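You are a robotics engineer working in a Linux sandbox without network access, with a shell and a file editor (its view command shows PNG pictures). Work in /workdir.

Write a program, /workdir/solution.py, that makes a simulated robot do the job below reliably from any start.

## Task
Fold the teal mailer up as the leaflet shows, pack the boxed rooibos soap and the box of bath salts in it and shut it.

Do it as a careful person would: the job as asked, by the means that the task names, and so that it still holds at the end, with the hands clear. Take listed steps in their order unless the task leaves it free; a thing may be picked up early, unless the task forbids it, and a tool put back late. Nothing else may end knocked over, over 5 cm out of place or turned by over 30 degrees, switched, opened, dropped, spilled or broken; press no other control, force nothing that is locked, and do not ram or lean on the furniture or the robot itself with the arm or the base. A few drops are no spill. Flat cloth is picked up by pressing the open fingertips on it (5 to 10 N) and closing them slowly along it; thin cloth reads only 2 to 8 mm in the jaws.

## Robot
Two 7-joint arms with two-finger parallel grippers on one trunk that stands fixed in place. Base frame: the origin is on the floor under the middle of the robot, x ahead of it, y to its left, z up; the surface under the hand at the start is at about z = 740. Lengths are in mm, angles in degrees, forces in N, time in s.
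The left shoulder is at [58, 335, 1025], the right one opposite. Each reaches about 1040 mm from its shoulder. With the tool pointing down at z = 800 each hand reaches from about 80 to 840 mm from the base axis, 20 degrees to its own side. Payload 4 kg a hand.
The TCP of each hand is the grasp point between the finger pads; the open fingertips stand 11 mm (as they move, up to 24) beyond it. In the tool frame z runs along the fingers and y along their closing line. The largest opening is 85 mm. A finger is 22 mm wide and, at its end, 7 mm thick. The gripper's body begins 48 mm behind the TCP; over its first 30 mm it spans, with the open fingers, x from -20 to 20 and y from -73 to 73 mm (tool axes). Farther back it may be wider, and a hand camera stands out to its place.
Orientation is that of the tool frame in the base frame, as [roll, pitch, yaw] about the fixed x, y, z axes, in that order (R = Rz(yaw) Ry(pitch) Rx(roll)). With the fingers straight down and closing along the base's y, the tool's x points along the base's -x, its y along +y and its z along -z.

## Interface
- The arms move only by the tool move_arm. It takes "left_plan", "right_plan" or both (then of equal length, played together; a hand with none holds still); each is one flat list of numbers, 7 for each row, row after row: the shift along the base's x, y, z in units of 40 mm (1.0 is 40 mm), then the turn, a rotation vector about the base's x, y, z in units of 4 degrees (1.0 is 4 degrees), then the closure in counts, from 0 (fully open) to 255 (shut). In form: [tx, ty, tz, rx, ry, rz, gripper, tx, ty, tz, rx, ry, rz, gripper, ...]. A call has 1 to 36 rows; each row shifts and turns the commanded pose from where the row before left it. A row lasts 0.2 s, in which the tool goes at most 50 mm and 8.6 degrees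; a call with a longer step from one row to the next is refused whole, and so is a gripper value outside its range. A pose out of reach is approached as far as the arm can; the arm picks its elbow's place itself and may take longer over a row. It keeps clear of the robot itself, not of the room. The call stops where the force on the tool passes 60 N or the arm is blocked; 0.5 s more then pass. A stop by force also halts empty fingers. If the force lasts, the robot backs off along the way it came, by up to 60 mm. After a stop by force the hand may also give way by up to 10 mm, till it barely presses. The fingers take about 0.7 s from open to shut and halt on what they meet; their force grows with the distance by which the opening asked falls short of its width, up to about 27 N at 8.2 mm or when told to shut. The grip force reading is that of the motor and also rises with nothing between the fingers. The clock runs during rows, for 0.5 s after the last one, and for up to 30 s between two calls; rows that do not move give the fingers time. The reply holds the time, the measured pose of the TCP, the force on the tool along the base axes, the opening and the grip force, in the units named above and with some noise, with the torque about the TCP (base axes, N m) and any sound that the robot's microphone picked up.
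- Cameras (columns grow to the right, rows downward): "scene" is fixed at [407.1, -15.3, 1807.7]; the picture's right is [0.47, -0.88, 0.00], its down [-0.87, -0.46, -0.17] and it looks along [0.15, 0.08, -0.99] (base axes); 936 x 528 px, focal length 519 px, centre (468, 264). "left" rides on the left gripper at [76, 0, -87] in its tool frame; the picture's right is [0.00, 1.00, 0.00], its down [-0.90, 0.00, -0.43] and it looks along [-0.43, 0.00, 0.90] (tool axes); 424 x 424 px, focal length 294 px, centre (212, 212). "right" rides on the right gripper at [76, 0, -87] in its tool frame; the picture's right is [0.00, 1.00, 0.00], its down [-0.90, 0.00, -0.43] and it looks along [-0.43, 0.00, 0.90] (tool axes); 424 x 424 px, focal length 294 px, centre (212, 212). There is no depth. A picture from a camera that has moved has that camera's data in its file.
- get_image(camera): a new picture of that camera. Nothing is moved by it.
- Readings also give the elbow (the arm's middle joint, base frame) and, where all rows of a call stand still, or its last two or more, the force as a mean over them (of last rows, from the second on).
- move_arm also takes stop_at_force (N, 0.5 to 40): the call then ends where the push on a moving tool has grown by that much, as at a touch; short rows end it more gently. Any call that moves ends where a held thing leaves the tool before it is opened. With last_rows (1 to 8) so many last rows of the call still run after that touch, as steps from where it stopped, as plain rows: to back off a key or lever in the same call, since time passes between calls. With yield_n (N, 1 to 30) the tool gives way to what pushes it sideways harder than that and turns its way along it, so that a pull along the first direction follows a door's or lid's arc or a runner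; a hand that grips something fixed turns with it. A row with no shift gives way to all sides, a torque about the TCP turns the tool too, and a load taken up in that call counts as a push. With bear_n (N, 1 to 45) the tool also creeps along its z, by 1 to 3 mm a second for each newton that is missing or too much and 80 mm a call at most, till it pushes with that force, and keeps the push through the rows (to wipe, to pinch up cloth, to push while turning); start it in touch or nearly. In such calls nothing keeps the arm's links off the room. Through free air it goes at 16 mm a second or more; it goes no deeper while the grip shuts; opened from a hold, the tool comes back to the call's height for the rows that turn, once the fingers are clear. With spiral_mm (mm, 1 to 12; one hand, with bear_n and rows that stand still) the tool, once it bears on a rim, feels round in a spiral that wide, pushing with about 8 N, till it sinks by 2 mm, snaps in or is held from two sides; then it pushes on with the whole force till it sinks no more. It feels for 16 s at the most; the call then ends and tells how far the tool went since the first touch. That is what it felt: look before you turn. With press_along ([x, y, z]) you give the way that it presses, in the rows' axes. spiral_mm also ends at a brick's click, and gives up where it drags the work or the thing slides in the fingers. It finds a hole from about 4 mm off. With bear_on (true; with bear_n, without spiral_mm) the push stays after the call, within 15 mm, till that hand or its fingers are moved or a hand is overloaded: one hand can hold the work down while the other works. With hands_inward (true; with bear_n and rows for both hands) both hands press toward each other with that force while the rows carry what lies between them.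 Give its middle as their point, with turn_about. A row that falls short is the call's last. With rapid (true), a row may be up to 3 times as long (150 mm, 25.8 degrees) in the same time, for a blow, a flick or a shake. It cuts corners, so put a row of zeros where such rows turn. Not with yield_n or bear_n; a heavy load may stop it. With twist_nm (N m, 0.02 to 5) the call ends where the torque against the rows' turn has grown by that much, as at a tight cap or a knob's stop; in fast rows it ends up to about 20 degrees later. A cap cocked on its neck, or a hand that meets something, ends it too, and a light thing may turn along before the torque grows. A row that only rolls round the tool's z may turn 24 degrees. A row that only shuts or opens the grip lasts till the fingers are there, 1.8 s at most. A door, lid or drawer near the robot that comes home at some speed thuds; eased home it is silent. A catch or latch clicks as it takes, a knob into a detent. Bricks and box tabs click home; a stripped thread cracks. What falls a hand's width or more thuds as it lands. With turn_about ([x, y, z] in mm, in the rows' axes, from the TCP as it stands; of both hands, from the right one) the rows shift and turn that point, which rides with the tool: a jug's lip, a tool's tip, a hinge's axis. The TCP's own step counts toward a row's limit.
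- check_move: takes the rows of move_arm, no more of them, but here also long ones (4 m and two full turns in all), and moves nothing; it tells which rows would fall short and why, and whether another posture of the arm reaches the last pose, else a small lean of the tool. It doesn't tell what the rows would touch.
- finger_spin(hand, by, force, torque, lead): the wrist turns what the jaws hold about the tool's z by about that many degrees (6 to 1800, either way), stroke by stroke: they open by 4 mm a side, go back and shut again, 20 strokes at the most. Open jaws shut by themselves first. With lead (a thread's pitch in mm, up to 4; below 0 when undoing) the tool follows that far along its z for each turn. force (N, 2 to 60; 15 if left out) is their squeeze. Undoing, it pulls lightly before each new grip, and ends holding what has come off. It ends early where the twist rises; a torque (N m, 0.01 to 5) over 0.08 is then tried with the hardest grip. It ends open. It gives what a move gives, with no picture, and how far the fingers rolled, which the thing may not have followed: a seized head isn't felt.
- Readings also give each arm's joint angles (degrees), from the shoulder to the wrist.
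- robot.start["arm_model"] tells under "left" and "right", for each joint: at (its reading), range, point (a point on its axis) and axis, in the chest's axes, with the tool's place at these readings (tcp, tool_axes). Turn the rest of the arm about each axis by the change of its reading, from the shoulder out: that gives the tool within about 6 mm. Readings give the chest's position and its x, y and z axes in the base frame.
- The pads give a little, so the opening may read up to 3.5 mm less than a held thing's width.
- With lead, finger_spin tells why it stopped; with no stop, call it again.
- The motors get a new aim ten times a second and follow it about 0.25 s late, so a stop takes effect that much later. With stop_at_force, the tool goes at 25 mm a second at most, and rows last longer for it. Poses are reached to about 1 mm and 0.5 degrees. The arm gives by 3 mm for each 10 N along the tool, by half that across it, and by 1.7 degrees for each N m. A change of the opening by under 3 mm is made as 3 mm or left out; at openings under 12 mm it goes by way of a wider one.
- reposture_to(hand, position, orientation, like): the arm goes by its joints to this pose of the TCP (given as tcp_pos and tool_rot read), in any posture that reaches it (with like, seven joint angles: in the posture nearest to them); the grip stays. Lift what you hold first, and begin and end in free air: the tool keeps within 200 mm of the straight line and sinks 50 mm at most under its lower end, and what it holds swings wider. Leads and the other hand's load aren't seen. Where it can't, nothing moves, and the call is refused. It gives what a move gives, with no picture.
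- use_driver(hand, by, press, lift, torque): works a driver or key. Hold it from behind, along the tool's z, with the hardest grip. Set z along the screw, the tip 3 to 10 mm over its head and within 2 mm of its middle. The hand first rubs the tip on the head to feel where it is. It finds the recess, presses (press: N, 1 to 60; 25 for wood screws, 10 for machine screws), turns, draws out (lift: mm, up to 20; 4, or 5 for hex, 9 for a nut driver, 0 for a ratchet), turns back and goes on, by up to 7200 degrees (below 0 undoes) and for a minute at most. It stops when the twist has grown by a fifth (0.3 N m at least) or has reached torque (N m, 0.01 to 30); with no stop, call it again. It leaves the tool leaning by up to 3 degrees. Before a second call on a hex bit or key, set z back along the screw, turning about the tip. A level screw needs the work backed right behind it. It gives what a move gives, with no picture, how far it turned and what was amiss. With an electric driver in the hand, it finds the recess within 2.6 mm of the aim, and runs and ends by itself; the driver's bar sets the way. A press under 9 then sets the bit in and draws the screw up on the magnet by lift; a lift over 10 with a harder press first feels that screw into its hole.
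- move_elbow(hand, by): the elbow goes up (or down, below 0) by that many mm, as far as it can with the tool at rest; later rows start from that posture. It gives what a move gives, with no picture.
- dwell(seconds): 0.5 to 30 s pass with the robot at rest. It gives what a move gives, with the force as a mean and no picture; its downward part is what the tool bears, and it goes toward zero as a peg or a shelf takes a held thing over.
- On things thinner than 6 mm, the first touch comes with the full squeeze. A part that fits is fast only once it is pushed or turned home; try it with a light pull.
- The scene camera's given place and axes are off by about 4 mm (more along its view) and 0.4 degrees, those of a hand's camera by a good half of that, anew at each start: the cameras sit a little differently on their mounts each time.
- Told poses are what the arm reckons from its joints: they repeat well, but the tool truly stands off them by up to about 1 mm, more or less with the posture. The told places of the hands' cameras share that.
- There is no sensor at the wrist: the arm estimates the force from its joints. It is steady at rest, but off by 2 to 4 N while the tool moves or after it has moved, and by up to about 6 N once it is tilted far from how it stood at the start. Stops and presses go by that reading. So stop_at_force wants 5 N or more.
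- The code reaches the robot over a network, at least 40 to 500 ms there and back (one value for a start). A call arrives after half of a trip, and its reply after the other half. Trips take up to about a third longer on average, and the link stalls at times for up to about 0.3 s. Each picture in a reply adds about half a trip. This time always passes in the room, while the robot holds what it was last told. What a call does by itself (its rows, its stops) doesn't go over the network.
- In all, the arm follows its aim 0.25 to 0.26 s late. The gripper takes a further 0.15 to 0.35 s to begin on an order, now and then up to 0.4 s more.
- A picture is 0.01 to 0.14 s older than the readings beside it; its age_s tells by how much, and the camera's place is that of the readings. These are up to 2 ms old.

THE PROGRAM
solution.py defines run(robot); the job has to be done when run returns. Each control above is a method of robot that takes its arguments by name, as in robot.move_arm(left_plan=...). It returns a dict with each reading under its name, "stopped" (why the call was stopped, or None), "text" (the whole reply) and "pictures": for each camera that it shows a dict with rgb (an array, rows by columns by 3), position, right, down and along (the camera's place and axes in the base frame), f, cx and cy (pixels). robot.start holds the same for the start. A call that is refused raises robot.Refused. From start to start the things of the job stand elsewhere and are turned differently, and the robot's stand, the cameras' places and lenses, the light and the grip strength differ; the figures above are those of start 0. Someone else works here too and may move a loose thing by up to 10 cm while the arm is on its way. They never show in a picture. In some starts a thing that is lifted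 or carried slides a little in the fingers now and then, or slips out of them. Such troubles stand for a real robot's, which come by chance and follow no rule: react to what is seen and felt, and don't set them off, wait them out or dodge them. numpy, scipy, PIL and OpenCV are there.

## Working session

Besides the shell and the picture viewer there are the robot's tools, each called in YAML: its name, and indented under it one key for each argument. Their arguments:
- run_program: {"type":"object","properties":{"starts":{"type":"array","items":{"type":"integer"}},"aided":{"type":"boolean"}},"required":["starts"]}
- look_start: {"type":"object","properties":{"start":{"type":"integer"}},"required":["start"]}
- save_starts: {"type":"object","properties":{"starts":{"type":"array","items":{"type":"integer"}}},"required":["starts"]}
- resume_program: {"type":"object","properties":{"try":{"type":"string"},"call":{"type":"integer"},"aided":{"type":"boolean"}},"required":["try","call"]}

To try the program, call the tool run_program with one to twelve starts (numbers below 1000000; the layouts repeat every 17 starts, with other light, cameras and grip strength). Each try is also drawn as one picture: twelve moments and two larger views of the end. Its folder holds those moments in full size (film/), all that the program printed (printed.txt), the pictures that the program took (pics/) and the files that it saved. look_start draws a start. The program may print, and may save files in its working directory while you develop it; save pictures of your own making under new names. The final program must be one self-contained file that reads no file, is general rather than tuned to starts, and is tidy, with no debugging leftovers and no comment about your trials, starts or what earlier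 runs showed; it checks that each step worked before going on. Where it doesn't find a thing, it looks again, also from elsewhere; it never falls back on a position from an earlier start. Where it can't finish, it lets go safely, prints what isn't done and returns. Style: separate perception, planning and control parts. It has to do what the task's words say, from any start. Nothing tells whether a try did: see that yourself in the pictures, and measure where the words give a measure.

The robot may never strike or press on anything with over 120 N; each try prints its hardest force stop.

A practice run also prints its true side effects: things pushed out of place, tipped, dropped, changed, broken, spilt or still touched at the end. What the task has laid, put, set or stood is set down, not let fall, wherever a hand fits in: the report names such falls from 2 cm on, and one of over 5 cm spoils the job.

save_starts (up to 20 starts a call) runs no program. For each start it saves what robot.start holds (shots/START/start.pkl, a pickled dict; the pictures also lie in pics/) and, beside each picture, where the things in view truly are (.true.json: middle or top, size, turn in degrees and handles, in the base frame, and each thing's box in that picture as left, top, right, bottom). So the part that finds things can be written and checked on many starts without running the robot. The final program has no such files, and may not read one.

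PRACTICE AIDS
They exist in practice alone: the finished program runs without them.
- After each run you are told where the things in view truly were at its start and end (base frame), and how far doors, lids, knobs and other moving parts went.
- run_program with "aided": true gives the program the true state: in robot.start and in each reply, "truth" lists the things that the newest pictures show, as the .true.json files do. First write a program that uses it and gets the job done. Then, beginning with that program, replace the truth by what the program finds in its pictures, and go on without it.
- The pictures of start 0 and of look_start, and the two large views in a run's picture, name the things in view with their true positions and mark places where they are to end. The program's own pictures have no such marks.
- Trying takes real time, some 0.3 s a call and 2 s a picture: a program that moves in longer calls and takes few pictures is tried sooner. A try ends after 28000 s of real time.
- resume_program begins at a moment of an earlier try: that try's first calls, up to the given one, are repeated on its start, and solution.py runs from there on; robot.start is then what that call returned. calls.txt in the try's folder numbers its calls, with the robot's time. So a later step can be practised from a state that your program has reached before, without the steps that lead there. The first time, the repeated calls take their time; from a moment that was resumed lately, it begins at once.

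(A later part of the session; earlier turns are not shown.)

```bash
cd /workdir && wc -l src/*.py && cat src/c_plan.py
```

```text
   89 src/a_geo.py
  364 src/b_see.py
  485 src/c_plan.py
  476 src/d_ctl.py
 1414 total


# ---------------------------------------------------------------- planning

GRIP_OFFSET, GRIP_HEIGHT = 6.0, 6.5


def wait(seconds):
    return 'wait', seconds


def go(paths=(), **more):
    """An order to play a path on either hand or both. A path lists poses, waits and speeds (mm/s)."""
    return 'move', dict(paths, **more)


def elbow_up(hand):
    return 'raise_elbow', dict(hand=hand)


def work_place(board, edge, folding):
    """Where the mailer lies clear of the board and within easy reach. For folding, the finger that lifts the front wall
    must not catch on the table's edge: either it has room on the table, or the wall juts out."""
    rim = block_faces(board.origin, board.rot, BOARD)[0]
    if folding:
        x = max(465, edge + 140) if edge < 370 else min(500, edge + 104)
        return Frame(x, max(190, max(rim[:, 1] + np.where(abs(rim[:, 0] - x + 18) < 42, 274, 250))), -90)
    return Frame(545, max(130, max(rim[:, 1]) + 135), -90)


class Planner:
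    """Lays out the hands' paths for the mailer where it lies. A step yields its orders one by one, so that each is
    worked out from the arms' posture at that moment."""

    def __init__(self, arms):
        self.arms = arms
        self.frame = SQUARE
        self.leans = {}
        self.held = None

    def push(self, hand, pose, force):
        return self.arms.pushing(hand, pose, self.frame.rot.apply(force))

    def shift(self, pose, by):
        return pose[0] + self.frame.rot.apply(by), *pose[1:]

    def above(self, spot, attitude, height):
        return self.frame.touch((*spot, 0), attitude, np.zeros(3), height)

    def press(self, hand, spot, attitude):
        """The path that goes down on the floor of the mailer and holds it to the table."""
        self.held = self.above(spot, attitude, 3)
        return [40, self.held, 60, self.brace(hand, 0, 0)]

    def brace(self, hand, x, y, down=34):
        """The holding hand's aim when it also takes up a push on the mailer."""
        return self.push(hand, self.held, (x, y, -down))

    def felt(self, hand, pose, direction):
        """Correct the mailer's frame by how far from pose it has halted a hand that pushes along direction."""
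        beyond = self.frame.rot.apply(direction) @ (self.arms.measured(hand)[0] - pose[0])
        if abs(beyond) < 6:
            self.frame = self.frame.moved(*beyond * vec(*direction)[:2], 0)

    def unpress(self, height):
        return [60, self.shift(self.held, UP), 220, self.shift(self.held, (height - 3) * UP)]

    def roll_of(self, hand, rot):
        """The hand's roll in the mailer's axes, within the range that its wrist allows."""
        attitude = self.frame.rot.inv() * rot * tool().inv()
        yaw = attitude.as_euler('XYZ', degrees=True)[2] * -SIDE[hand]
        return ((yaw + 40) % 360 - 40) * -SIDE[hand]

    def rolling(self, hand, start, goal):
        """The path that rolls the hand on the spot from pose start to the roll of pose goal."""
        by = self.roll_of(hand, goal[1]) - self.roll_of(hand, start[1])
        return [(start[0], start[1] * turn('z', -by * k / 3), start[2]) for k in (1, 2, 3)] if abs(by) > 40 else []

    def toward(self, hand, goal):
        return [*self.rolling(hand, self.arms.aim[hand], goal), goal]

    def unwind(self, hand):
        """The paths count on the elbow being out and the wrist being wound this way. Call it with the hand well clear."""
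        like = vec(-20, 32, -52, 86, 25, 76, 146)
        if max(abs(like - self.arms.state[hand + '_joint angles'])) > 70:
            yield 'reposture', dict(hand=hand, pose=Frame(500, -240 * SIDE[hand], -90).pose((0, 0, 250), tool(), 85), like=like)

    def stand_aside(self, x, y):
        yield go({hand: [Frame(x, -s * y, -90).pose((0, 0, 240), tool(), 85)] for hand, s in SIDE.items()})

    # The flat blank is slid by a fingertip in each of two opposite inside corners.

    def corner(self, frame, hand, gap, height, force=0):
        (s, t), attitude = self.leans[hand]
        x = s * (149.5 + gap + tip_extent(attitude, vec(1, 0, 0)))
        y = t * (60 + gap + tip_extent(attitude, vec(0, 1, 0)))
        pose = frame.touch((x, y, 0), attitude, np.zeros(3), height)
        return self.arms.pushing(hand, pose, frame.rot.apply(force * vec(-s, -t * 0.7, -0.7)))

    def hover(self):
        F = self.frame
        for hand, s in SIDE.items():
            out = vec(s, -s if F.yaw > -90 else s)
            home = F.local(SHOULDER[hand])[:2] - out * (165, 70)
            for lean in range(0, 44, 4):
                x, y = out * np.clip(out * lean * home / np.linalg.norm(home), -18, 4)
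                self.leans[hand] = out, tool(side=x, fore=-y, yaw=-90 * s)
                if stretch(hand, self.corner(F, hand, 8, 110)) < 712:
                    break
        yield go({h: [self.corner(F, h, 8, 110)] for h in HANDS})

    def turn_to_hover(self):
        yield go(left=self.toward('left', self.above((-120, 10), tool(yaw=90), 110)))

    def drag(self, goal):
        F, corner = self.frame, self.corner
        way = [Frame(*(F.origin + (goal.origin - F.origin) * k)[:2], F.yaw + (goal.yaw - F.yaw) * k) for k in np.linspace(0, 1, 7)]
        yield go({h: [corner(F, h, 8, 15), 40, corner(F, h, 8, -1.5)] for h in HANDS})
        yield go({h: [25, corner(F, h, 0, 0, 3.5), 60] + [corner(f, h, 0, 0, 3.5) for f in way[1:]] for h in HANDS})
        self.frame = goal
        yield go({h: [corner(goal, h, 6, 0), corner(goal, h, 8, 110)] for h in HANDS})

    # A flat panel is pushed at its edge till it rises at its crease; then a finger gets under it and bends it
    # well past its place, since the card springs back.

    def front_wall(self, push):
        x, spot, holder = 30, (14, 25), tool(side=-25, yaw=270)

        def on_wall(a, force=0, lap=12, back=0):
            attitude = tool(side=20 * np.clip((a - 30) / 60, 0, 1) * (lap > 5))
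            out, normal = vec(0, -cos(a), sin(a)), vec(0, sin(a), cos(a))
            point = vec(x, -59 - back, 1.5) + (62.5 if a < 90 else 48) * out - 1.5 * normal
            height = min(46, point[2] - lap) if a < 90 else point[2]
            return self.push('right', self.frame.touch(point, attitude, (0, 1, 0), height), -force * out + min(4, a / 3) * normal)

        yield go(left=self.toward('left', self.above((-60, 25), holder, 90)), right=[self.above((x + 30, -145), tool(), 70)])
        yield elbow_up('left')
        yield go(left=[self.above(spot, holder, 8), *self.press('left', spot, holder)],
                 right=[self.above((x, -140), tool(), 15), 60, self.above((x, -140), tool(), -3), wait(0.6), on_wall(0, 0, 3, 1)])
        yield go(left=[12, self.brace('left', 0, -0.7 * push, 38)], right=[wait(0.2), 15, on_wall(0, push, 3), wait(0.4)])
        self.felt('right', on_wall(0), (0, 1, 0))
        yield go(right=[15, on_wall(0, push, 3), on_wall(3, push, 2),
                        30, *[on_wall(a, push - max(0, a - 24) / 3, 1) for a in range(6, 43, 6)], wait(0.6)])
        yield go(left=[40, self.brace('left', 0, -1)],
                 right=[120, on_wall(38, 0, 2, 3), on_wall(30, 0, 2, 8), on_wall(14, 0, 13, 10), wait(0.2), 70,
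                        *[on_wall(a, max(0, (60 - a) / 10)) for a in range(15, 136, 10)], 30, on_wall(142)])
        yield go(right=[wait(3.6), 100, on_wall(125), self.above((x, -75), tool(side=20), 80), 220, self.above((130, -100), tool(side=10), 100)],
                 left=[wait(4.4), *self.unpress(20), self.above((-120, 10), tool(side=-20, yaw=270), 100)])

    def raise_lid(self):
        F, x, spot, holder = self.frame, -30, (-5, -22), tool(side=24, fore=20)
        worker, behind = tool(fore=9, yaw=25), (x, 313)

        def on_tuck(lid, force, lap):
            bend = lid + min(9, lid * 0.4)
            out = vec(0, cos(bend), sin(bend))
            point = vec(x, 122 + 114.6 * cos(lid), 1.5 + 114.6 * sin(lid)) + 56.4 * out
            point -= lap * (out if bend > 99 else vec(0, -sin(9), 1))
            return self.push('left', F.touch(point, worker, (0, -1, 0), max(0, point[2])), (0, -force, min(1, lid / 5) - 1))

        yield go(right=[self.above((80, -10), holder, 90)], left=self.toward('left', self.above((-130, 10), tool(side=-10, yaw=25), 110)))
        yield elbow_up('left')
        yield go(right=[self.above(spot, holder, 30), self.above(spot, holder, 8)],
                 left=[self.above((-110, 200), worker, 60), self.above(behind, worker, 15), 50, self.above(behind, worker, -2)])
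        yield go(right=[*self.press('right', spot, holder), wait(0.6), 10, self.brace('right', 0, 4)], left=[wait(0.8), 25, on_tuck(0, 10, 2.5)])
        yield go(left=[12, on_tuck(1, 10, 2.5), 30, on_tuck(3, 9, 2.5), 70, *[on_tuck(a, 9 - a / 7, 2.5) for a in range(9, 40, 6)],
                       150, on_tuck(20, -8, 2.5), self.above(behind, worker, 35), self.above(behind, worker, 3)])
        yield go(left=[70, *[on_tuck(a, 6 - a / 10, 18) for a in range(8, 49, 8)],
                       130, *[on_tuck(a, 0, min(32, a - 38)) for a in range(58, 100, 10)], wait(1.2)])

    def back_wall(self, push):
        F, x = self.frame, -30

        def on_wall(a, r, force=0, lift=0):
            attitude = tool(side=-12, fore=-15 - 15 * np.clip((a - 50) / 60, 0, 1), yaw=180)
            out, normal = vec(0, cos(a), sin(a)), vec(0, -sin(a), cos(a))
            point = vec(x, 59, 1.5) + r * out - 1.5 * normal
            height = max(-1, point[2] - (1 if force else 7)) + lift
            return self.push('left', F.touch(point, attitude, (0, -1, 0), height), -force * out + min(3, a / 3) * normal)

        rolled = self.arms.aim['left'][0], F.rot * tool(fore=9, yaw=180), 0
        down = [F.touch((x, y, 0), tool(side=-8, fore=fore, yaw=180), (0, -1, 0), z)
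                for y, z, fore in ((105, 105, -2), (98, 72, -12), (100, 48, -17), (108, 26, -17), (123, 14, -15))]
        yield go(left=[rolled, 120, *down, 60, on_wall(0, 67, lift=5), 20, on_wall(0, 67, lift=-1)])
        yield go(left=[30, on_wall(0, 64.5, push, -1), 12, on_wall(3, 64.5, push), 40, *[on_wall(a, 64.5, push) for a in range(7, 43, 7)],
                       100, on_wall(30, 74), on_wall(15, 76), on_wall(3, 74)],
                 right=[10, self.brace('right', 0, push / 2), wait(2), 40, self.brace('right', 0, 3)])
        yield go(left=[70, on_wall(12, 60), on_wall(28, 53), *[on_wall(a, 48) for a in range(45, 91, 15)]])
        yield go(left=[70, *[on_wall(a, 48) for a in range(105, 136, 15)], 30, on_wall(145, 48)])
        yield go(left=[wait(4), 100, on_wall(120, 48), on_wall(95, 48), self.above((x - 10, 125), tool(side=-20, fore=-20, yaw=180), 30),
                       220, self.above((-185, 125), tool(side=-40, fore=-5, yaw=195), 25)])

    def hands_up(self):
        """Leave the back wall's step so that it can be begun anew."""
        yield go(right=self.unpress(90), left=[self.above((-210, 40), tool(side=-15, yaw=195), 120)])

    def ear(self, hand, end):
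        F, s = self.frame, SIDE[hand]
        t, wall = (1, 72) if end == 'back' else (-1, 78)
        attitude, along, inward = tool(side=50 * s, yaw=-205 * s), vec(0, t * cos(wall), sin(wall)), vec(0, -t * sin(wall), cos(wall))

        def on_ear(a, gap=0):
            out, normal = vec(s * cos(a), 0, 0) + inward * sin(a), vec(-s * sin(a), 0, 0) + inward * cos(a)
            return F.touch(vec(95 * s, 59 * t, 1.5) + 38 * out - (1.5 + gap) * normal + (15 + 4 * sin(a)) * along, attitude, normal)

        yield go({hand: [self.above((185 * s, 90 * t), attitude, 15), on_ear(0, 14), 80, *map(on_ear, range(0, 141, 20)), 40, on_ear(152)]})
        yield go({hand: [wait(3.2), 120, *map(on_ear, (125, 100, 75)), 220, self.above((185 * s, 25 * t), attitude, 15)]})

    def swap(self):
        """The left hand takes over the holding; the right one goes out to its own side."""
        p, rot = self.arms.measured('right')
        out, ready = self.frame.pose((190, -10, 100), self.frame.rot.inv() * rot), self.above((190, -10), tool(side=25, yaw=-190), 95)
        yield go(right=[60, (p + UP, rot, 0), 220, (p + 95 * UP, rot, 0), out, *self.rolling('right', out, ready), ready],
                 left=[wait(1), self.above((-185, -10), tool(side=-25, yaw=230), 95), self.above((-30, -4), tool(side=-18, yaw=270), 90)])
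        yield from self.hold('left')

    def hold(self, hand):
        """Hold the mailer down between its front and back walls."""
        s = SIDE[hand]
        spot, attitude = (30 * s, -8 - 4 * s), tool(side=18 * s, yaw=-270 * s)
        yield go({hand: [self.above(spot, attitude, 90)]})
        yield elbow_up(hand)
        yield go({hand: [self.above(spot, attitude, 8), *self.press(hand, spot, attitude)]})

    # A side is creased at its far end, pinched there and stood up, then rolled over the ears till its tabs click home.

    def crease_side(self, hand, push):
        s, holder = SIDE[hand], OTHER[hand]

        def on_end(a, force=0, r=61.5, lift=0):
            lean = -a / 4
            out, normal = vec(s * cos(a), 0, sin(a)), vec(-s * sin(a), 0, cos(a))
            point = vec(168 * s, -3, 1.5 + min(1.5, a / 15)) + r * out - 1.5 * normal
            tip = point + 11 * vec(s * cos(lean), 0, -sin(lean)) - 2 * vec(s * sin(lean), 0, cos(lean))
            tip[2] = max(tip[2], -0.7) + lift
            return self.push(hand, self.frame.pose(tip, tool(side=s * lean, yaw=-270 * s)), -force * out + min(1.5, a / 3) * normal)

        yield go({hand: [on_end(0, r=70, lift=60), on_end(0, r=70, lift=8), 20, on_end(0, r=70, lift=-1.5)]})
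        yield go({hand: [25, on_end(0, push, lift=-1.5), wait(0.4)], holder: [wait(0.2), 15, self.brace(holder, s * push / 2, 0)]})
        self.felt(hand, on_end(0), (-s, 0, 0))
        yield go({hand: [12, on_end(0, push, lift=-1.5), on_end(3, push), 45, *[on_end(a, push) for a in range(9, 59, 7)], wait(0.6)]})
        yield go({hand: [100, on_end(45, r=68), on_end(25, r=90)], holder: [15, self.brace(holder, -2 * s, 0)]})

    def pinched(self, hand, outer, total, opening=0, pull=0, back=0):
        """The hand on the inner wall, with the outer wall raised by outer and the inner one by total."""
        s = SIDE[hand]
        point = vec(98.2, 1.5) + 70 * vec(cos(outer), sin(outer)) + (40 + back) * vec(cos(total), sin(total))
        pose = self.frame.pose((s * point[0], -28, point[1]), tool(side=s * (90 - total), yaw=-180 * s), opening)
        return self.push(hand, pose, pull * vec(s * cos(outer), 0, sin(outer)))

    def beside_end(self, hand, x, z, lean=30, opening=50):
        s = SIDE[hand]
        return self.frame.pose((s * x, -28, z), tool(side=s * lean, yaw=-180 * s), opening)

    def pinch_side(self, hand):
        yield go({hand: [self.beside_end(hand, 255, 60, 10, 20), self.beside_end(hand, 226, 62), 100, self.beside_end(hand, 214, 23),
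                         70, self.beside_end(hand, 196, 24), *[self.pinched(hand, 0, 50, w) for w in (30, 14, 0)], wait(0.6)]})

    def unpinch_side(self, hand):
        yield go({hand: [self.beside_end(hand, 196, 32), wait(0.6), self.beside_end(hand, 226, 45), self.beside_end(hand, 250, 80, 0, 0)]})

    def raise_side(self, hand):
        def pinched(*args, **more):
            return self.pinched(hand, *args, **more)

        yield go({hand: [70, *[pinched(0, a, pull=7) for a in (55, 70, 85, 100)], wait(1)]})
        yield go({hand: [70, *[pinched(a, 105, pull=2) for a in range(12, 85, 12)], wait(1.6)]})
        yield go({hand: [100, pinched(65, 100), pinched(50, 95), pinched(50, 95, 50), wait(0.4), 220, pinched(45, 85, 50, back=45)]})

    def clamp_ears(self):
        """The left hand leaves the floor and draws the front and back walls upright by their ears."""
        attitude = tool(yaw=270)

        def astride(a, force=0, lift=0):
            y, z = 59 + 51 * cos(a) - 42 * sin(a), 1.5 + 51 * sin(a) + 42 * cos(a)
            return self.push('left', self.frame.pose((-99, 0, z + lift), attitude, 2 * (y - 7)), -force * UP)

        p, rot = self.arms.measured('left')
        yield go(left=[60, (p + UP, rot, 0), 220, self.above((-30, -10), attitude, 90), astride(66, lift=25), 60, astride(66, lift=4), wait(0.4)])
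        yield go(left=[20, astride(68, 3), astride(74, 4), wait(0.2), astride(80, 5), wait(0.2), astride(86, 6), wait(0.2), astride(92, 12), wait(0.4)])

    def on_side(self, hand, x, z, lean=0, opening=0, press=0, y=25):
        """The hand astride its side wall, with its outer fingertip's inner edge x from the mailer's middle."""
        s = SIDE[hand]
        attitude = tool(side=s * lean, fore=40, yaw=-180 * s)
        across = attitude.apply((0, 1, 0))
        tip = vec(s * x, y, z) - across * np.sign(across[0]) * s * opening / 2
        return self.push(hand, self.frame.pose(tip, attitude, opening), -press * UP)

    def along_side(self, hand, *items):
        return go({hand: [self.on_side(hand, *item) if isinstance(item, list) else item for item in items]})

    def roll_side(self, hand):
        yield self.along_side(hand, [256, 105, 25, 85], [252, 48, 45, 85], 90, [165, 50, 45, 85], [135, 49, 45, 80])
        yield self.along_side(hand, 70, [115, 50, 45, 68], [101, 52, 40, 55], [100, 53, 25, 47])
        yield self.along_side(hand, 40, [100, 53, 12, 42], [100, 50, 0, 38], [100, 43, 0, 32], [100, 40, 0, 25], [100, 38, 0, 18], [101, 28, 0, 16])
        if hand == 'right':
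            yield from self.unclamp_ears()

    def unclamp_ears(self):
        """Let the front and back walls spring out a little, so that the side's top goes down between them."""
        yield go(left=[60, self.frame.pose((-99, 0, 58), tool(yaw=270), 16)])

    def squeeze_side(self, hand):
        yield self.along_side(hand, 60, [101, 28, 0, 16], wait(0.6), 40, [98, 28, 0, 6], wait(0.8))

    def press_side(self, hand, seconds):
        yield self.along_side(hand, 25, [98, 16, 0, 6, 44], wait(seconds))

    def leave_side(self, hand):
        """With the fingers loosened, the palm first presses the side's top flat."""
        yield self.along_side(hand, 60, [98, 16, 0, 6, 25], [102, 16, 0, 15, 25], wait(0.8), 80, [102, 21, 0, 15], [107, 30, 0, 25])

    def off_side(self, hand):
        yield self.along_side(hand, 80, [107, 30, 0, 40], [107, 115, 0, 40], 220, [200, 125, 15, 85])

    def slide(self, goal):
        """The left hand leaves the ears, and the right one slides the mailer to goal by its finished wall."""
        F, up = self.frame, tool(yaw=270)
        yield go(right=[self.on_side('right', 107, 32, 0, 25), self.on_side('right', 95, 32), wait(0.8)],
                 left=[F.pose((-99, -5, 80), up, 16), F.pose((-140, -20, 100), up)])
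        self.frame = goal
        yield go(right=[80, self.on_side('right', 95, 32), wait(0.2), self.on_side('right', 107, 32, 0, 25), wait(0.4),
                        150, self.on_side('right', 107, 95, 0, 25, y=-20), 220, goal.pose((350, 0, 200), tool(fore=25, yaw=-180), 44)],
                 left=[goal.pose((-280, -3, 130), up, 85)])
        yield from self.unwind('right')

    def at_front(self, z, opening):
        return self.frame.pose((14, -59, z), tool(side=18, yaw=-270), opening)

    def pinch_front(self):
        """Pinching the front wall draws the light mailer to the middle of the fingers, and straight."""
        yield go(right=self.toward('right', self.frame.pose((100, -45, 100), tool(side=10, yaw=-200), 44)))
        yield elbow_up('right')
        yield go(right=[self.at_front(100, 44), wait(0.4), 120, *[self.at_front(32, opening) for opening in (44, 30, 16, 0)], wait(0.8)])

    def leave_front(self):
        yield go(right=[self.at_front(32, 24), wait(0.8), 120, self.at_front(95, 24)])

    def clear_hands(self):
        F = self.frame
        yield go(left=[self.on_side('left', 107, 90, 0, 25, y=-15), F.pose((-300, 20, 160), tool(fore=40, yaw=180))],
                 right=[*self.unpress(95), F.pose((200, -20, 130), tool(side=10, yaw=-200))])
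        yield 'reposture', dict(hand='left', pose=F.pose((-300, 20, 200), tool(side=-50, yaw=270)), like=(-45, 65, -55, 70, -20, 80, -70))

    # The cartons are taken across their width and laid side by side, across the mailer.

    def look_down(self, spot):
        yield go(right=self.toward('right', Frame(*spot[:2], -90).pose((0, 0, 200), tool(), 85)))

    def at_carton(self, carton, height, opening):
        """The right hand over a carton, rolled so that its camera keeps off the mailer's lid."""
        def cost(roll):
            camera = self.frame.local(carton.origin + (SQUARE.rot * tool(yaw=roll)).apply((90, 0, 0)))
            return abs(roll) + 300 * (camera[0] < 165 and -10 < camera[1] < 140)

        attitude = tool(yaw=min(np.arange(carton.yaw % 180 - 360, 20, 180), key=lambda roll: cost(roll) + 999 * (roll < -290)))
        spot = carton.origin + (SQUARE.rot * attitude).apply((GRIP_OFFSET, 0, 0))
        return Frame(*spot[:2], -90).pose((0, 0, height), attitude, opening)

    def over_carton(self, carton):
        yield go(right=self.toward('right', self.at_carton(carton, 115, 85)))

    def feel_down(self, carton, opening):
        """Go down beside the carton till the fingertips meet what it lies on."""
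        yield go(right=[self.at_carton(carton, 50, opening), 100, self.at_carton(carton, 33, opening)])
        yield go(right=[15, self.at_carton(carton, -4, opening)], stop_at_force=7)

    def grasp(self, carton, height, opening, width):
        yield go(right=[60, self.at_carton(carton, height, opening), self.at_carton(carton, height, width - 4), wait(0.6)])

    def release(self, carton, height, opening):
        """Open the fingers where they are and lift them off a carton that they have not taken well."""
        yield go(right=[self.at_carton(carton, height, opening), wait(0.6), self.at_carton(carton, 60, opening)])

    def lift_empty(self):
        p, rot, grip = self.arms.aim['right']
        yield go(right=[(p, rot, grip + 8), wait(0.4), 100, (vec(*p[:2], TABLE + 100 + tip_reach(grip)), rot, grip + 8)])

    def bring(self):
        """Carry the carton, low, to the mailer's side."""
        p, rot, grip = self.arms.aim['right']
        lifted, beside = (vec(*p[:2], TABLE + 46 + tip_reach(grip)), rot, grip), self.frame.pose((205, -30, 46), tool(), grip)
        half = (lifted[0] + beside[0]) / 2, rot * turn('z', self.roll_of('right', rot) / 2), grip
        yield go(right=[100, lifted, 180, half, beside], carrying=True)

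    def inside(self, x, y, z, opening):
        return self.frame.pose((x, y - GRIP_OFFSET, z), tool(side=-4 * np.sign(x)), opening)

    def over_mailer(self, x, y):
        grip = self.arms.aim['right'][2]
        yield go(right=[180, self.frame.pose((190, -25, 90), tool(), grip), self.inside(x, y - 11, 90, grip), self.inside(x, y, 84, grip)], carrying=True)

    def lower(self, x, y):
        grip = self.arms.aim['right'][2]
        yield go(right=[self.inside(x, y, 84, grip), 15, self.inside(x, y, 4, grip)], stop_at_force=6, carrying=True)

    def back_out(self, x, y, opening):
        z = self.frame.local(self.arms.tip('right'))[2] + 1.5
        yield go(right=[self.inside(x, y, z, opening), wait(0.6), 100, self.inside(x, y, z + 20, opening), 220, self.inside(x, y, 100, opening)])

    def look_inside(self):
        yield go(right=self.toward('right', self.frame.pose((0, 0, 130), tool(), 85)))

    def leave_mailer(self):
        yield go(right=[self.frame.pose((200, -25, 110), tool(), 85)])

    # One hand holds the upright lid by its tuck flap while the other folds a wing; then the lid is drawn shut.

    def on_lid(self, lid, u, x=0, front=0):
        return vec(x, 60, 64.5) + u * vec(0, cos(lid), sin(lid)) + front * vec(0, -sin(lid), cos(lid))

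    def at_tuck(self, hand, bend, opening=0, x=47, press=0):
        s = SIDE[hand]
        tip = self.on_lid(86, 114.6 + 26 * cos(bend), s * x, 26 * sin(bend))
        return self.push(hand, self.frame.pose(tip, tool(side=85 * s, fore=bend - 4, yaw=-270 * s), opening), -press * UP)

    def at_wing(self, hand, a, out=0):
        s = SIDE[hand]
        x, front = 87.3 + 38 * cos(a) + 1.5 * sin(a) + out, 38 * sin(a) - 1.5 * cos(a) - 6.5 * (a < 90)
        opening = max(20, front + np.interp(a, (100, 150), (22, 1.5))) if a < 150 else front + 1.5
        return self.frame.pose(self.on_lid(86, 72, s * x, front - opening / 2), tool(side=80 * s, fore=-4, yaw=-270 * s), opening)

    def turn_to_tuck(self):
        out = self.frame.pose((190, -40, 150), tool(side=25, yaw=-270), 60)
        yield go(right=[out, self.at_tuck('right', 0, 60, 160)], left=[self.at_wing('left', -35, 70)])

    def pinch_tuck(self, hand, bend, opening):
        yield go({hand: [self.at_tuck(hand, bend, opening, 160), 120, *[self.at_tuck(hand, bend, w) for w in (opening, opening / 2, 0)], wait(0.6)]})

    def unpinch_tuck(self, hand, bend, x):
        return [self.at_tuck(hand, bend), self.at_tuck(hand, bend, 25), wait(0.4), self.at_tuck(hand, bend, 25, x)]

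    def leave_tuck(self, hand, bend):
        yield go({hand: self.unpinch_tuck(hand, bend, 160)})

    def bend_tuck(self):
        yield go(right=[*[self.at_tuck('right', b, press=8) for b in range(0, 97, 8)], wait(0.6)])
        yield go(right=[self.at_tuck('right', b, press=8) for b in range(90, 49, -8)])

    def pass_tuck(self):
        yield go(left=[self.at_tuck('left', 50, press=8)], right=self.unpinch_tuck('right', 50, 180))

    def wing(self, hand):
        def at(*angles):
            return [self.at_wing(hand, a) for a in angles]

        yield go({hand: [self.at_wing(hand, -35, 70), self.at_wing(hand, -35, 8), 70, *at(*range(0, 91, 15))]})
        yield go({hand: [60, *at(105, 120, 130, 140, 150, 160), wait(1.2)]})
        yield go({hand: [wait(2.4), 80, *at(145, 130, 115, 100, 85), 220, self.at_wing(hand, 85, 85)]})

    def behind(self, y, out=0):
        return self.frame.touch((55 + out, y, 45 + out / 2), tool(side=50, fore=-18, yaw=-180), (0, -1, 0))

    def on_top(self, lid, fore, lift=0):
        return self.frame.pose(self.on_lid(lid, 92, 40, -1.5 - lift) - 24 * vec(0, cos(fore), sin(fore)), tool(fore=fore, yaw=90), 48)

    def shut_lid(self):
        F = self.frame

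        def on_corner(lid, bend, r=30, slack=0):
            upper = self.on_lid(lid, 86, 40, -1.5)
            lower = self.on_lid(lid, 114.6 + r * cos(bend) + 1.5 * sin(bend), 40, r * sin(bend) - 1.5 * cos(bend))
            fore = max(np.degrees(np.arctan2(upper[2] - lower[2], upper[1] - lower[1])), -3)
            across = vec(0, cos(fore), sin(fore))
            lower = lower + 6.5 * across * (lid + bend < 175)
            opening = (upper - lower) @ across + slack
            return F.pose(lower + across * opening / 2, tool(fore=fore, yaw=90), opening)

        first, up = on_corner(86, 50, 46, 15), F.pose((-130, 20, 260), tool(side=-45, yaw=270), 25)
        yield go(right=[self.behind(85, 130), self.behind(78), 40, self.behind(59.5)], left=[wait(2), *self.unpinch_tuck('left', 50, 130)])
        yield go(left=[up, *self.rolling('left', up, first), self.shift(first, 45 * UP), 100, self.shift(first, 10 * UP)])
        yield go(left=[50, *[on_corner(*p) for p in ((88, 51, 46, 12), (98, 54, 46, 8), (110, 58, 46, 4), (120, 64, 46, 2), (126, 72, 45),
                                                     (131, 82, 44), (135, 94, 41), (139, 106, 37), (142, 115, 34), (146, 120, 31))], wait(0.6)])
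        yield go(left=[50, on_corner(153, 120), on_corner(162, 116, 28)])
        yield from self.press_lid(162)
        yield go(right=[self.behind(80), self.behind(85, 130)])

    def over_lid(self, lid):
        yield go(left=[self.on_top(lid, 18, 60), 100, self.on_top(lid, 18, 8)])

    def press_lid(self, lid):
        """The rear finger presses the lid home; the front one passes high over the front wall, so as not to catch on it."""
        yield go(left=[60, self.on_top(lid, 18), self.on_top(172, 14), 30, self.on_top(181.5, 12), wait(1)])
        yield go(left=[60, self.on_top(180, 12, 10), 220, self.on_top(180, 12, 110), self.frame.pose((-230, -40, 150), tool(side=-10, yaw=90), 48)])
```

```bash
cd /workdir && cat src/d_ctl.py
```

```text
# ---------------------------------------------------------------- control

class Trouble(Exception):
    """A step did not work."""


class Blocked(Trouble):
    """A hand was stopped by force."""


class Slipped(Exception):
    """The carton has left the fingers."""


def attempts(complaint, count=3):
    yield from range(count)
    raise Trouble(complaint)


class Arms:
    """Carries out the planner's orders and keeps track of what the arms were told."""

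    JOINT_GIVE = np.array([0.72, 0.72, 1.0, 1.0, 2.7, 2.7, 2.7]) * 1e-6

    def __init__(self, robot):
        self.robot = robot
        self.state = robot.start
        self.model = robot.start['arm_model']
        self.aim = {hand: (*self.measured(hand), min(self.opening(hand), 85.0)) for hand in HANDS}
        self.clicks = 0
        self.unsure = set()

    def measured(self, hand):
        return np.array(self.state[hand + '_tcp_pos']), Rot.from_euler('xyz', self.state[hand + '_tool_rot'], degrees=True)

    def opening(self, hand):
        return self.state[hand + '_opening']

    def tip(self, hand):
        p, rot = self.measured(hand)
        return p + rot.apply(tip_reach(self.opening(hand)) * UP)

    def holds(self, hand):
        return self.opening(hand) > self.aim[hand][2] + 1.3

    def give(self, hand):
        """The fingertip's compliance (mm/N, base axes) in the present posture."""
        model = self.model[hand]
        rot, shift, points, axes = Rot.identity(), np.zeros(3), [], []
        for q, at, point, axis in zip(self.state[hand + '_joint angles'], model['at'], model['point'], model['axis']):
            point, axis = np.array(point), np.array(axis) / np.linalg.norm(axis)
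            points.append(rot.apply(point) + shift)
            axes.append(rot.apply(axis))
            step = Rot.from_rotvec(axis * np.radians(q - at))
            shift, rot = shift + rot.apply(point - step.apply(point)), rot * step
        along = self.measured(hand)[1].apply(UP)
        lever = np.cross(axes, rot.apply(model['tcp']) + shift + 24 * along - np.array(points))
        return (lever.T * self.JOINT_GIVE) @ lever + 0.12 * np.eye(3) + 0.24 * np.outer(along, along)

    def pushing(self, hand, pose, force):
        """The aim that makes the fingertip stand at pose while it pushes with a force (base axes).
        An aim too far beyond the pose would make the arm stop as blocked."""
        beyond = self.give(hand) @ force
        return pose[0] + beyond * min(1, 35 / (np.linalg.norm(beyond) + 1e-9)), *pose[1:]

    def play(self, step):
        for action, arguments in step:
            getattr(self, action)(**arguments)

    def rows(self, hand, path):
        last, speed, rows = self.aim[hand], 220.0, []
        for item in path:
            if np.isscalar(item):
                speed = item
            elif isinstance(item[0], str):
                rows += [last] * round(item[1] / 0.2)
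            else:
                step, spin = item[0] - last[0], (item[1] * last[1].inv()).as_rotvec()
                roll = np.linalg.norm(step) < 1e-6 and np.linalg.norm(np.cross(spin, last[1].apply(UP))) < 1e-6
                need = max(np.linalg.norm(step) / (speed * 0.2), np.degrees(np.linalg.norm(spin)) / (23 if roll else 8.4))
                n = max(1, int(np.ceil(need - 1e-3)))
                rows += [(last[0] + step * k / n, Rot.from_rotvec(spin * k / n) * last[1], item[2]) for k in range(1, n + 1)]
                last = item
        return rows

    def move(self, left=None, right=None, carrying=False, **options):
        rows = {hand: self.rows(hand, path) for hand, path in zip(HANDS, (left, right)) if path}
        count, resting = max(map(len, rows.values())), {hand: [60, self.aim[hand]] for hand in HANDS if hand not in rows}
        for first in range(0, count, 36):
            plans = {hand + '_plan': [] for hand in rows}
            for hand, poses in rows.items():
                for k in range(first, min(first + 36, count)):
                    (p, rot, opening), (was, was_rot, _) = poses[min(k, len(poses) - 1)], self.aim[hand]
                    row = *(p - was) / 40, *np.degrees((rot * was_rot.inv()).as_rotvec()) / 4, round(np.clip(255 - 3 * opening, 0, 255))
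                    plans[hand + '_plan'] += map(float, row)
                    self.aim[hand] = p, rot, opening
            self.state = self.robot.move_arm(**plans, **options)
            text, why = self.state['text'], self.state['stopped']
            self.clicks += text.count('click')
            short = re.findall(r'(left|right) hand out of reach.*', text)
            if why or short:
                self.settle(HANDS if why else short)
            if max(map(float, re.findall(r'short by ([\d.]+) mm', text)), default=0) > 12:
                raise Trouble('a hand cannot reach its place')
            if why and 'left the tool' in why:
                if carrying:
                    raise Slipped
                done = first + int(re.search(r'stopped in row (\d+)', text).group(1))
                return self.move(**resting, **{hand: rows[hand][min(done, len(rows[hand])) - 1:] for hand in rows}, **options)
            if why and 'as was asked' in why:
                return
            if why:
                raise Blocked(why)

    def settle(self, hands):
        """After a stop, the arms aim at about where they are."""
        self.unsure.update(hands)
        for hand in hands:
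            self.aim[hand] = *self.measured(hand), self.aim[hand][2]

    def anchor(self):
        """With the hands in free air, make sure again of what they aim at."""
        for hand in sorted(self.unsure):
            self.reposture(hand, self.aim[hand], self.state[hand + '_joint angles'])

    def reposture(self, hand, pose, like):
        self.state = self.robot.reposture_to(hand=hand, position=[float(x) for x in pose[0]], like=[float(q) for q in like],
                                             orientation=[float(a) for a in pose[1].as_euler('xyz', degrees=True)])
        self.aim[hand] = *pose[:2], self.aim[hand][2]
        self.unsure.discard(hand)

    def raise_elbow(self, hand):
        """Long rolls of the hand swing its elbow toward the other arm; this puts it back."""
        try:
            self.state = self.robot.move_elbow(hand=hand, by=300)
        except self.robot.Refused:
            pass

    def let_go(self):
        """Set down a carton that is still held, open the fingers and lift both hands clear."""
        def lift(hand, by, opening, **options):
            with suppress(Trouble, self.robot.Refused):
                p, rot = self.measured(hand)
                self.move(**{hand: [(p + by * UP, rot, min(85, opening)), wait(0.8)]}, **options)

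        self.settle(HANDS)
        if self.holds('right') and self.opening('right') > 35:
            lift('right', -120, self.aim['right'][2], stop_at_force=6)
        for hand in HANDS:
            lift(hand, 1, self.opening(hand) + 16)
        for hand in HANDS:
            lift(hand, 130, self.opening(hand), stop_at_force=15)


class Job:
    """Does the steps in their order, and looks or feels whether each one has worked."""

    def __init__(self, robot):
        self.robot = robot
        self.arms = Arms(robot)
        self.eyes = Eyes(robot)
        self.plan = Planner(self.arms)
        self.play = self.arms.play
        self.folds = {}
        self.board = self.edge = None

    def stages(self):
        return [('find the blank', self.survey), ('lay the blank straight', self.place_blank),
                ('fold the front wall', self.front_wall), ('fold the back wall', self.back_wall), ('fold the ears', self.ears),
                ('fold the right side', self.right_side), ('fold the left side', self.left_side),
                ('pack the soap', lambda: self.pack('soap', -30)), ('pack the bath salts', lambda: self.pack('salts', 32)),
                ('fold the wings and the tuck flap', self.lid_flaps), ('shut the lid', self.shut)]

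    def look(self, *cameras):
        return self.eyes.look(self.arms.state, cameras or CAMERAS)

    def locate(self, views, trusted=True):
        """Bring the mailer's frame up to date, searching for it where it has moved. A trusted frame is known by touch
        and stands unless the pictures clearly differ; they tell little about the y of upright walls."""
        frame, share = fit_mailer(views, self.plan.frame, self.folds, (8, 8, 3), self.eyes.doubt)
        if share < 0.6:
            other, better = fit_mailer(views, find_mailer(views[0], frame, self.folds), self.folds, (10, 10, 4), self.eyes.doubt)
            if better > share + 0.15:
                frame, share = other, better
        known = self.plan.frame
        x, y, _ = known.local(frame.origin)
        if trusted and abs(y) < (9 if 'right top' in self.folds else 5) and abs(frame.yaw - known.yaw) < 1.5:
            frame = known.moved(x * (abs(x) > 2), 0, 0)
        if share > 0.4:
            self.plan.frame = frame

    def centre(self, trusted):
        for _ in attempts('the front wall is not where it is seen'):
            self.locate(self.look(), trusted)
            self.play(self.plan.pinch_front())
            found, wall = self.arms.holds('right'), self.plan.frame.local(self.arms.tip('right'))[1]
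            self.play(self.plan.leave_front())
            if found:
                self.plan.frame = self.plan.frame.moved(0, wall + 59, 0)
                return
            self.play(self.plan.leave_mailer())
            trusted = False

    def stands(self, folds, *cameras):
        """Look whether these folds have kept about these angles. Returns those that have not."""
        views = self.look('scene', *cameras)
        self.folds.update(folds)
        low = {name: fold_seen(views, self.plan.frame, self.folds, name, 0.65 * angle) for name, angle in folds.items()}
        low = {name: angle for name, angle in low.items() if angle is not None}
        self.folds.update(low)
        self.locate(views)
        return low

    @contextmanager
    def guarded(self, holder=None):
        """Where force stops a hand, take both hands off the mailer, find it anew and hold it down again."""
        try:
            yield
        except Blocked:
            self.arms.let_go()
            self.arms.anchor()
            self.locate(self.look(), trusted=False)
            if holder:
                self.play(self.plan.hold(holder))

    def survey(self):
        views = self.eyes.views(self.robot.start['pictures'], self.arms.state)
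        for hand in HANDS:
            self.play(self.plan.unwind(hand))
        for aside in None, (420, 330), (520, 170):
            if aside:
                self.play(self.plan.stand_aside(*aside))
                views = self.look()
            blank, self.board, self.edge = find_blank(views), find_board(views), table_edge(views)
            if blank and self.board:
                self.plan.frame = fit_mailer(views, blank, {}, (20, 20, 6))[0]
                return
        raise Trouble('the blank or the board is not in sight')

    def blank_seen(self):
        views = self.look()
        blank = find_blank(views)
        return views, fit_mailer(views, blank or self.plan.frame, {}, (20, 20, 6))[0]

    def place_blank(self):
        goal = work_place(self.board, self.edge, True)
        for _ in attempts('the blank does not come to lie straight', 5):
            with self.guarded():
                self.play(self.plan.hover())
                expected, self.plan.frame = self.plan.frame, self.blank_seen()[1]
                if not self.plan.frame.near(expected, 25, 8):
                    continue
                self.play(self.plan.drag(goal))
                views, self.plan.frame = self.blank_seen()
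                if self.plan.frame.near(goal, 8, 2):
                    self.plan.frame = self.eyes.calibrate(views, goal, {}, (1.5, 2, 0.8))
                    return

    def front_wall(self):
        for k in attempts('the front wall does not stay up', 4):
            if not self.plan.frame.near(work_place(self.board, self.edge, True), 12, 6):
                self.play(self.plan.turn_to_hover())
                self.place_blank()
            with self.guarded():
                self.play(self.plan.front_wall(20 + 2 * k))
                if not self.stands({'front': 76}, 'right'):
                    self.plan.frame = self.eyes.calibrate(self.look(), self.plan.frame, self.folds, (1.5, 0.7, 0.3))
                    return

    def back_wall(self):
        for k in attempts('the back wall does not stay up', 4):
            with self.guarded():
                self.play(self.plan.raise_lid())
                self.play(self.plan.back_wall(16 + 3 * k))
                if not self.stands({'back': 72}, 'left'):
                    return
                self.play(self.plan.hands_up())

    def ears(self):
        self.folds.update(front=73, back=67, lid=0)
        for hand in HANDS:
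            if hand == 'right':
                self.play(self.plan.swap())
            todo = [f'{hand} back ear', f'{hand} front ear']
            for _ in attempts('an ear does not stay folded'):
                for ear in todo:
                    self.play(self.plan.ear(hand, ear.split()[1]))
                todo = list(self.stands(dict.fromkeys(todo, 84), hand))
                if not todo:
                    break

    def raise_side(self, hand):
        for k in attempts(f'the {hand} side does not come up', 4):
            with self.guarded(OTHER[hand]):
                self.play(self.plan.crease_side(hand, 17 + 3 * k))
                self.play(self.plan.pinch_side(hand))
                if self.arms.holds(hand):
                    self.play(self.plan.raise_side(hand))
                    self.folds[hand + ' inner'] = 39
                    if not self.stands({hand + ' outer': 42}, hand):
                        return
                self.play(self.plan.unpinch_side(hand))

    def clicks_home(self, hand):
        """Squeeze the rolled side and, with both of its walls between the fingers, bear on it till its creases give."""
        clicks = self.arms.clicks
        for _ in range(3):
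            self.play(self.plan.squeeze_side(hand))
            if self.arms.opening(hand) < 8:
                break
            with suppress(Blocked):
                for seconds in 0.6, 1.4, 2, 3, 5:
                    if self.arms.clicks < clicks + 2:
                        self.play(self.plan.press_side(hand, seconds))
            if self.arms.clicks > clicks:
                break
        return self.arms.clicks > clicks

    def lock_side(self, hand):
        for _ in attempts(f'the {hand} side does not click home'):
            if hand == 'right':
                self.play(self.plan.clamp_ears())
            self.play(self.plan.roll_side(hand))
            if self.clicks_home(hand):
                break
            self.play(self.plan.off_side(hand))
            self.locate(self.look(), trusted=False)
        self.play(self.plan.leave_side(hand))
        self.folds.update({'front': 90, 'back': 90, 'lid': -5, **{f'{hand} {part}': 90 for part in ('outer', 'top', 'inner', 'front ear', 'back ear')}})

    def right_side(self):
        self.raise_side('right')
        self.lock_side('right')

    def left_side(self):
        self.play(self.plan.slide(work_place(self.board, self.edge, False)))
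        self.arms.anchor()
        self.centre(trusted=False)
        self.play(self.plan.hold('right'))
        self.raise_side('left')
        self.lock_side('left')
        self.play(self.plan.clear_hands())
        self.arms.anchor()

    def find(self, name):
        """Find a carton outside the mailer and hover over it."""
        middle = self.board.origin
        places = middle, (middle + self.plan.frame.origin) / 2, middle + (110, -60, 0), middle + (-90, -60, 0)
        allowed = (np.linalg.norm(GRID - middle[:2], axis=2) < 380) & (GRID[..., 0] > self.edge) & ~footprint(self.plan.frame)
        for place in places:
            self.play(self.plan.look_down(place))
            carton = find_carton(self.look('right'), name, allowed)
            for _ in range(3):
                if not carton:
                    break
                self.play(self.plan.over_carton(carton))
                views = self.look('right')
                expected, carton = carton, find_carton(views, name, allowed)
                if carton and carton.near(expected, 20, 15):
                    return max((fit_carton(views, name, carton, foot) for foot in (BOARD[2], 0)), key=lambda fit: fit[1])[0]
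        raise Trouble(f'the {name} carton is not in sight')

    def slid(self, name):
        """How far the held carton sits off its place along its length, or None where that is not seen."""
        rot = self.arms.measured('right')[1] * turn('y', 180)
        x, share = fit_held(self.look('right')[0], name, self.arms.tip('right') + rot.apply((GRIP_OFFSET, 0, -GRIP_HEIGHT)), rot)
        return x[0] if share > 0.55 else None

    def pick(self, name):
        """Grasp a carton. Later attempts open the fingers less, in case something lies close beside it."""
        width = CARTONS[name][1][1]
        for k in attempts(f'the {name} carton cannot be grasped', 5):
            carton, opening = self.find(name), width + max(8, 22 - 5 * k)
            self.play(self.plan.feel_down(carton, opening))
            height = self.arms.tip('right')[2] - TABLE + 0.5 + GRIP_HEIGHT
            if height < BOARD[2] + GRIP_HEIGHT + 6:
                self.play(self.plan.grasp(carton, height, opening, width))
                if self.arms.holds('right') and self.arms.opening('right') < width + 4:
                    slid = self.slid(name)
                    if k > 1 or slid is not None and abs(slid) < 7:
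                        return
            self.play(self.plan.release(carton, height, opening))

    def carry(self, step):
        self.play(step)
        if not self.arms.holds('right'):
            raise Slipped

    def put(self, name, x):
        self.carry(self.plan.bring())
        self.locate(self.look())
        y = 4.0
        for _ in attempts(f'the {name} carton does not go into the mailer'):
            self.carry(self.plan.over_mailer(x, y))
            slid = self.slid(name) or 0
            y = 4.0 - slid * (abs(slid) > 3)
            self.carry(self.plan.lower(x, y))
            if self.arms.tip('right')[2] - TABLE < 45:
                break
            self.carry(self.plan.back_out(x, y, self.arms.aim['right'][2]))
            self.locate(self.look(), trusted=False)
        self.play(self.plan.back_out(x, y, CARTONS[name][1][1] + 4))

    def lies_inside(self, name):
        self.play(self.plan.look_inside())
        return find_carton(self.look('right'), name, footprint(self.plan.frame)) is not None

    def pack(self, name, x):
        for _ in attempts(f'the {name} carton keeps slipping', 4):
            self.pick(name)
            try:
                self.put(name, x)
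                inside = True
            except Slipped:
                self.play(self.plan.lift_empty())
                inside = self.lies_inside(name)
            self.play(self.plan.leave_mailer())
            self.arms.anchor()
            if inside:
                return

    def pinch_tuck(self, hand, bend, opening):
        for _ in attempts('the tuck flap cannot be pinched'):
            self.play(self.plan.pinch_tuck(hand, bend, opening))
            if self.arms.holds(hand):
                return
            self.play(self.plan.leave_tuck(hand, bend))
            self.locate(self.look())

    def wing(self, hand):
        for _ in attempts(f'the {hand} wing does not stay folded'):
            self.play(self.plan.wing(hand))
            if not self.stands({hand + ' wing': 92}, hand):
                return

    def lid_flaps(self):
        self.centre(trusted=True)
        self.play(self.plan.turn_to_tuck())
        self.pinch_tuck('right', 0, 60)
        self.play(self.plan.bend_tuck())
        self.folds['tuck'] = 50
        self.wing('left')
        self.pinch_tuck('left', 50, 26)
        self.play(self.plan.pass_tuck())
        self.wing('right')

    def shut(self):
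        """The lid is pressed again where it stands ajar, or where the mailer has slid from under the finger."""
        self.play(self.plan.shut_lid())
        self.folds.update(tuck=91, lid=89)
        for _ in attempts('the lid does not stay shut'):
            pressed, views = self.plan.frame, self.look()
            self.locate(views, trusted=False)
            ajar = fold_seen(views, self.plan.frame, self.folds, 'lid', 84)
            if ajar is None and self.plan.frame.near(pressed, 12, 5):
                return
            if ajar is not None and ajar < 50:
                raise Trouble('the lid has sprung open')
            self.play(self.plan.over_lid(85 + (ajar or 80)))
            self.play(self.plan.press_lid(85 + (ajar or 80)))


def run(robot):
    job = Job(robot)
    stages = job.stages()
    try:
        while stages:
            stages[0][1]()
            stages.pop(0)
    except (Trouble, robot.Refused) as why:
        job.arms.let_go()
        print(f'Stopped: {why}. Not done: {", ".join(name for name, _ in stages)}.')
    else:
        print('The mailer is folded, packed and shut.')
```

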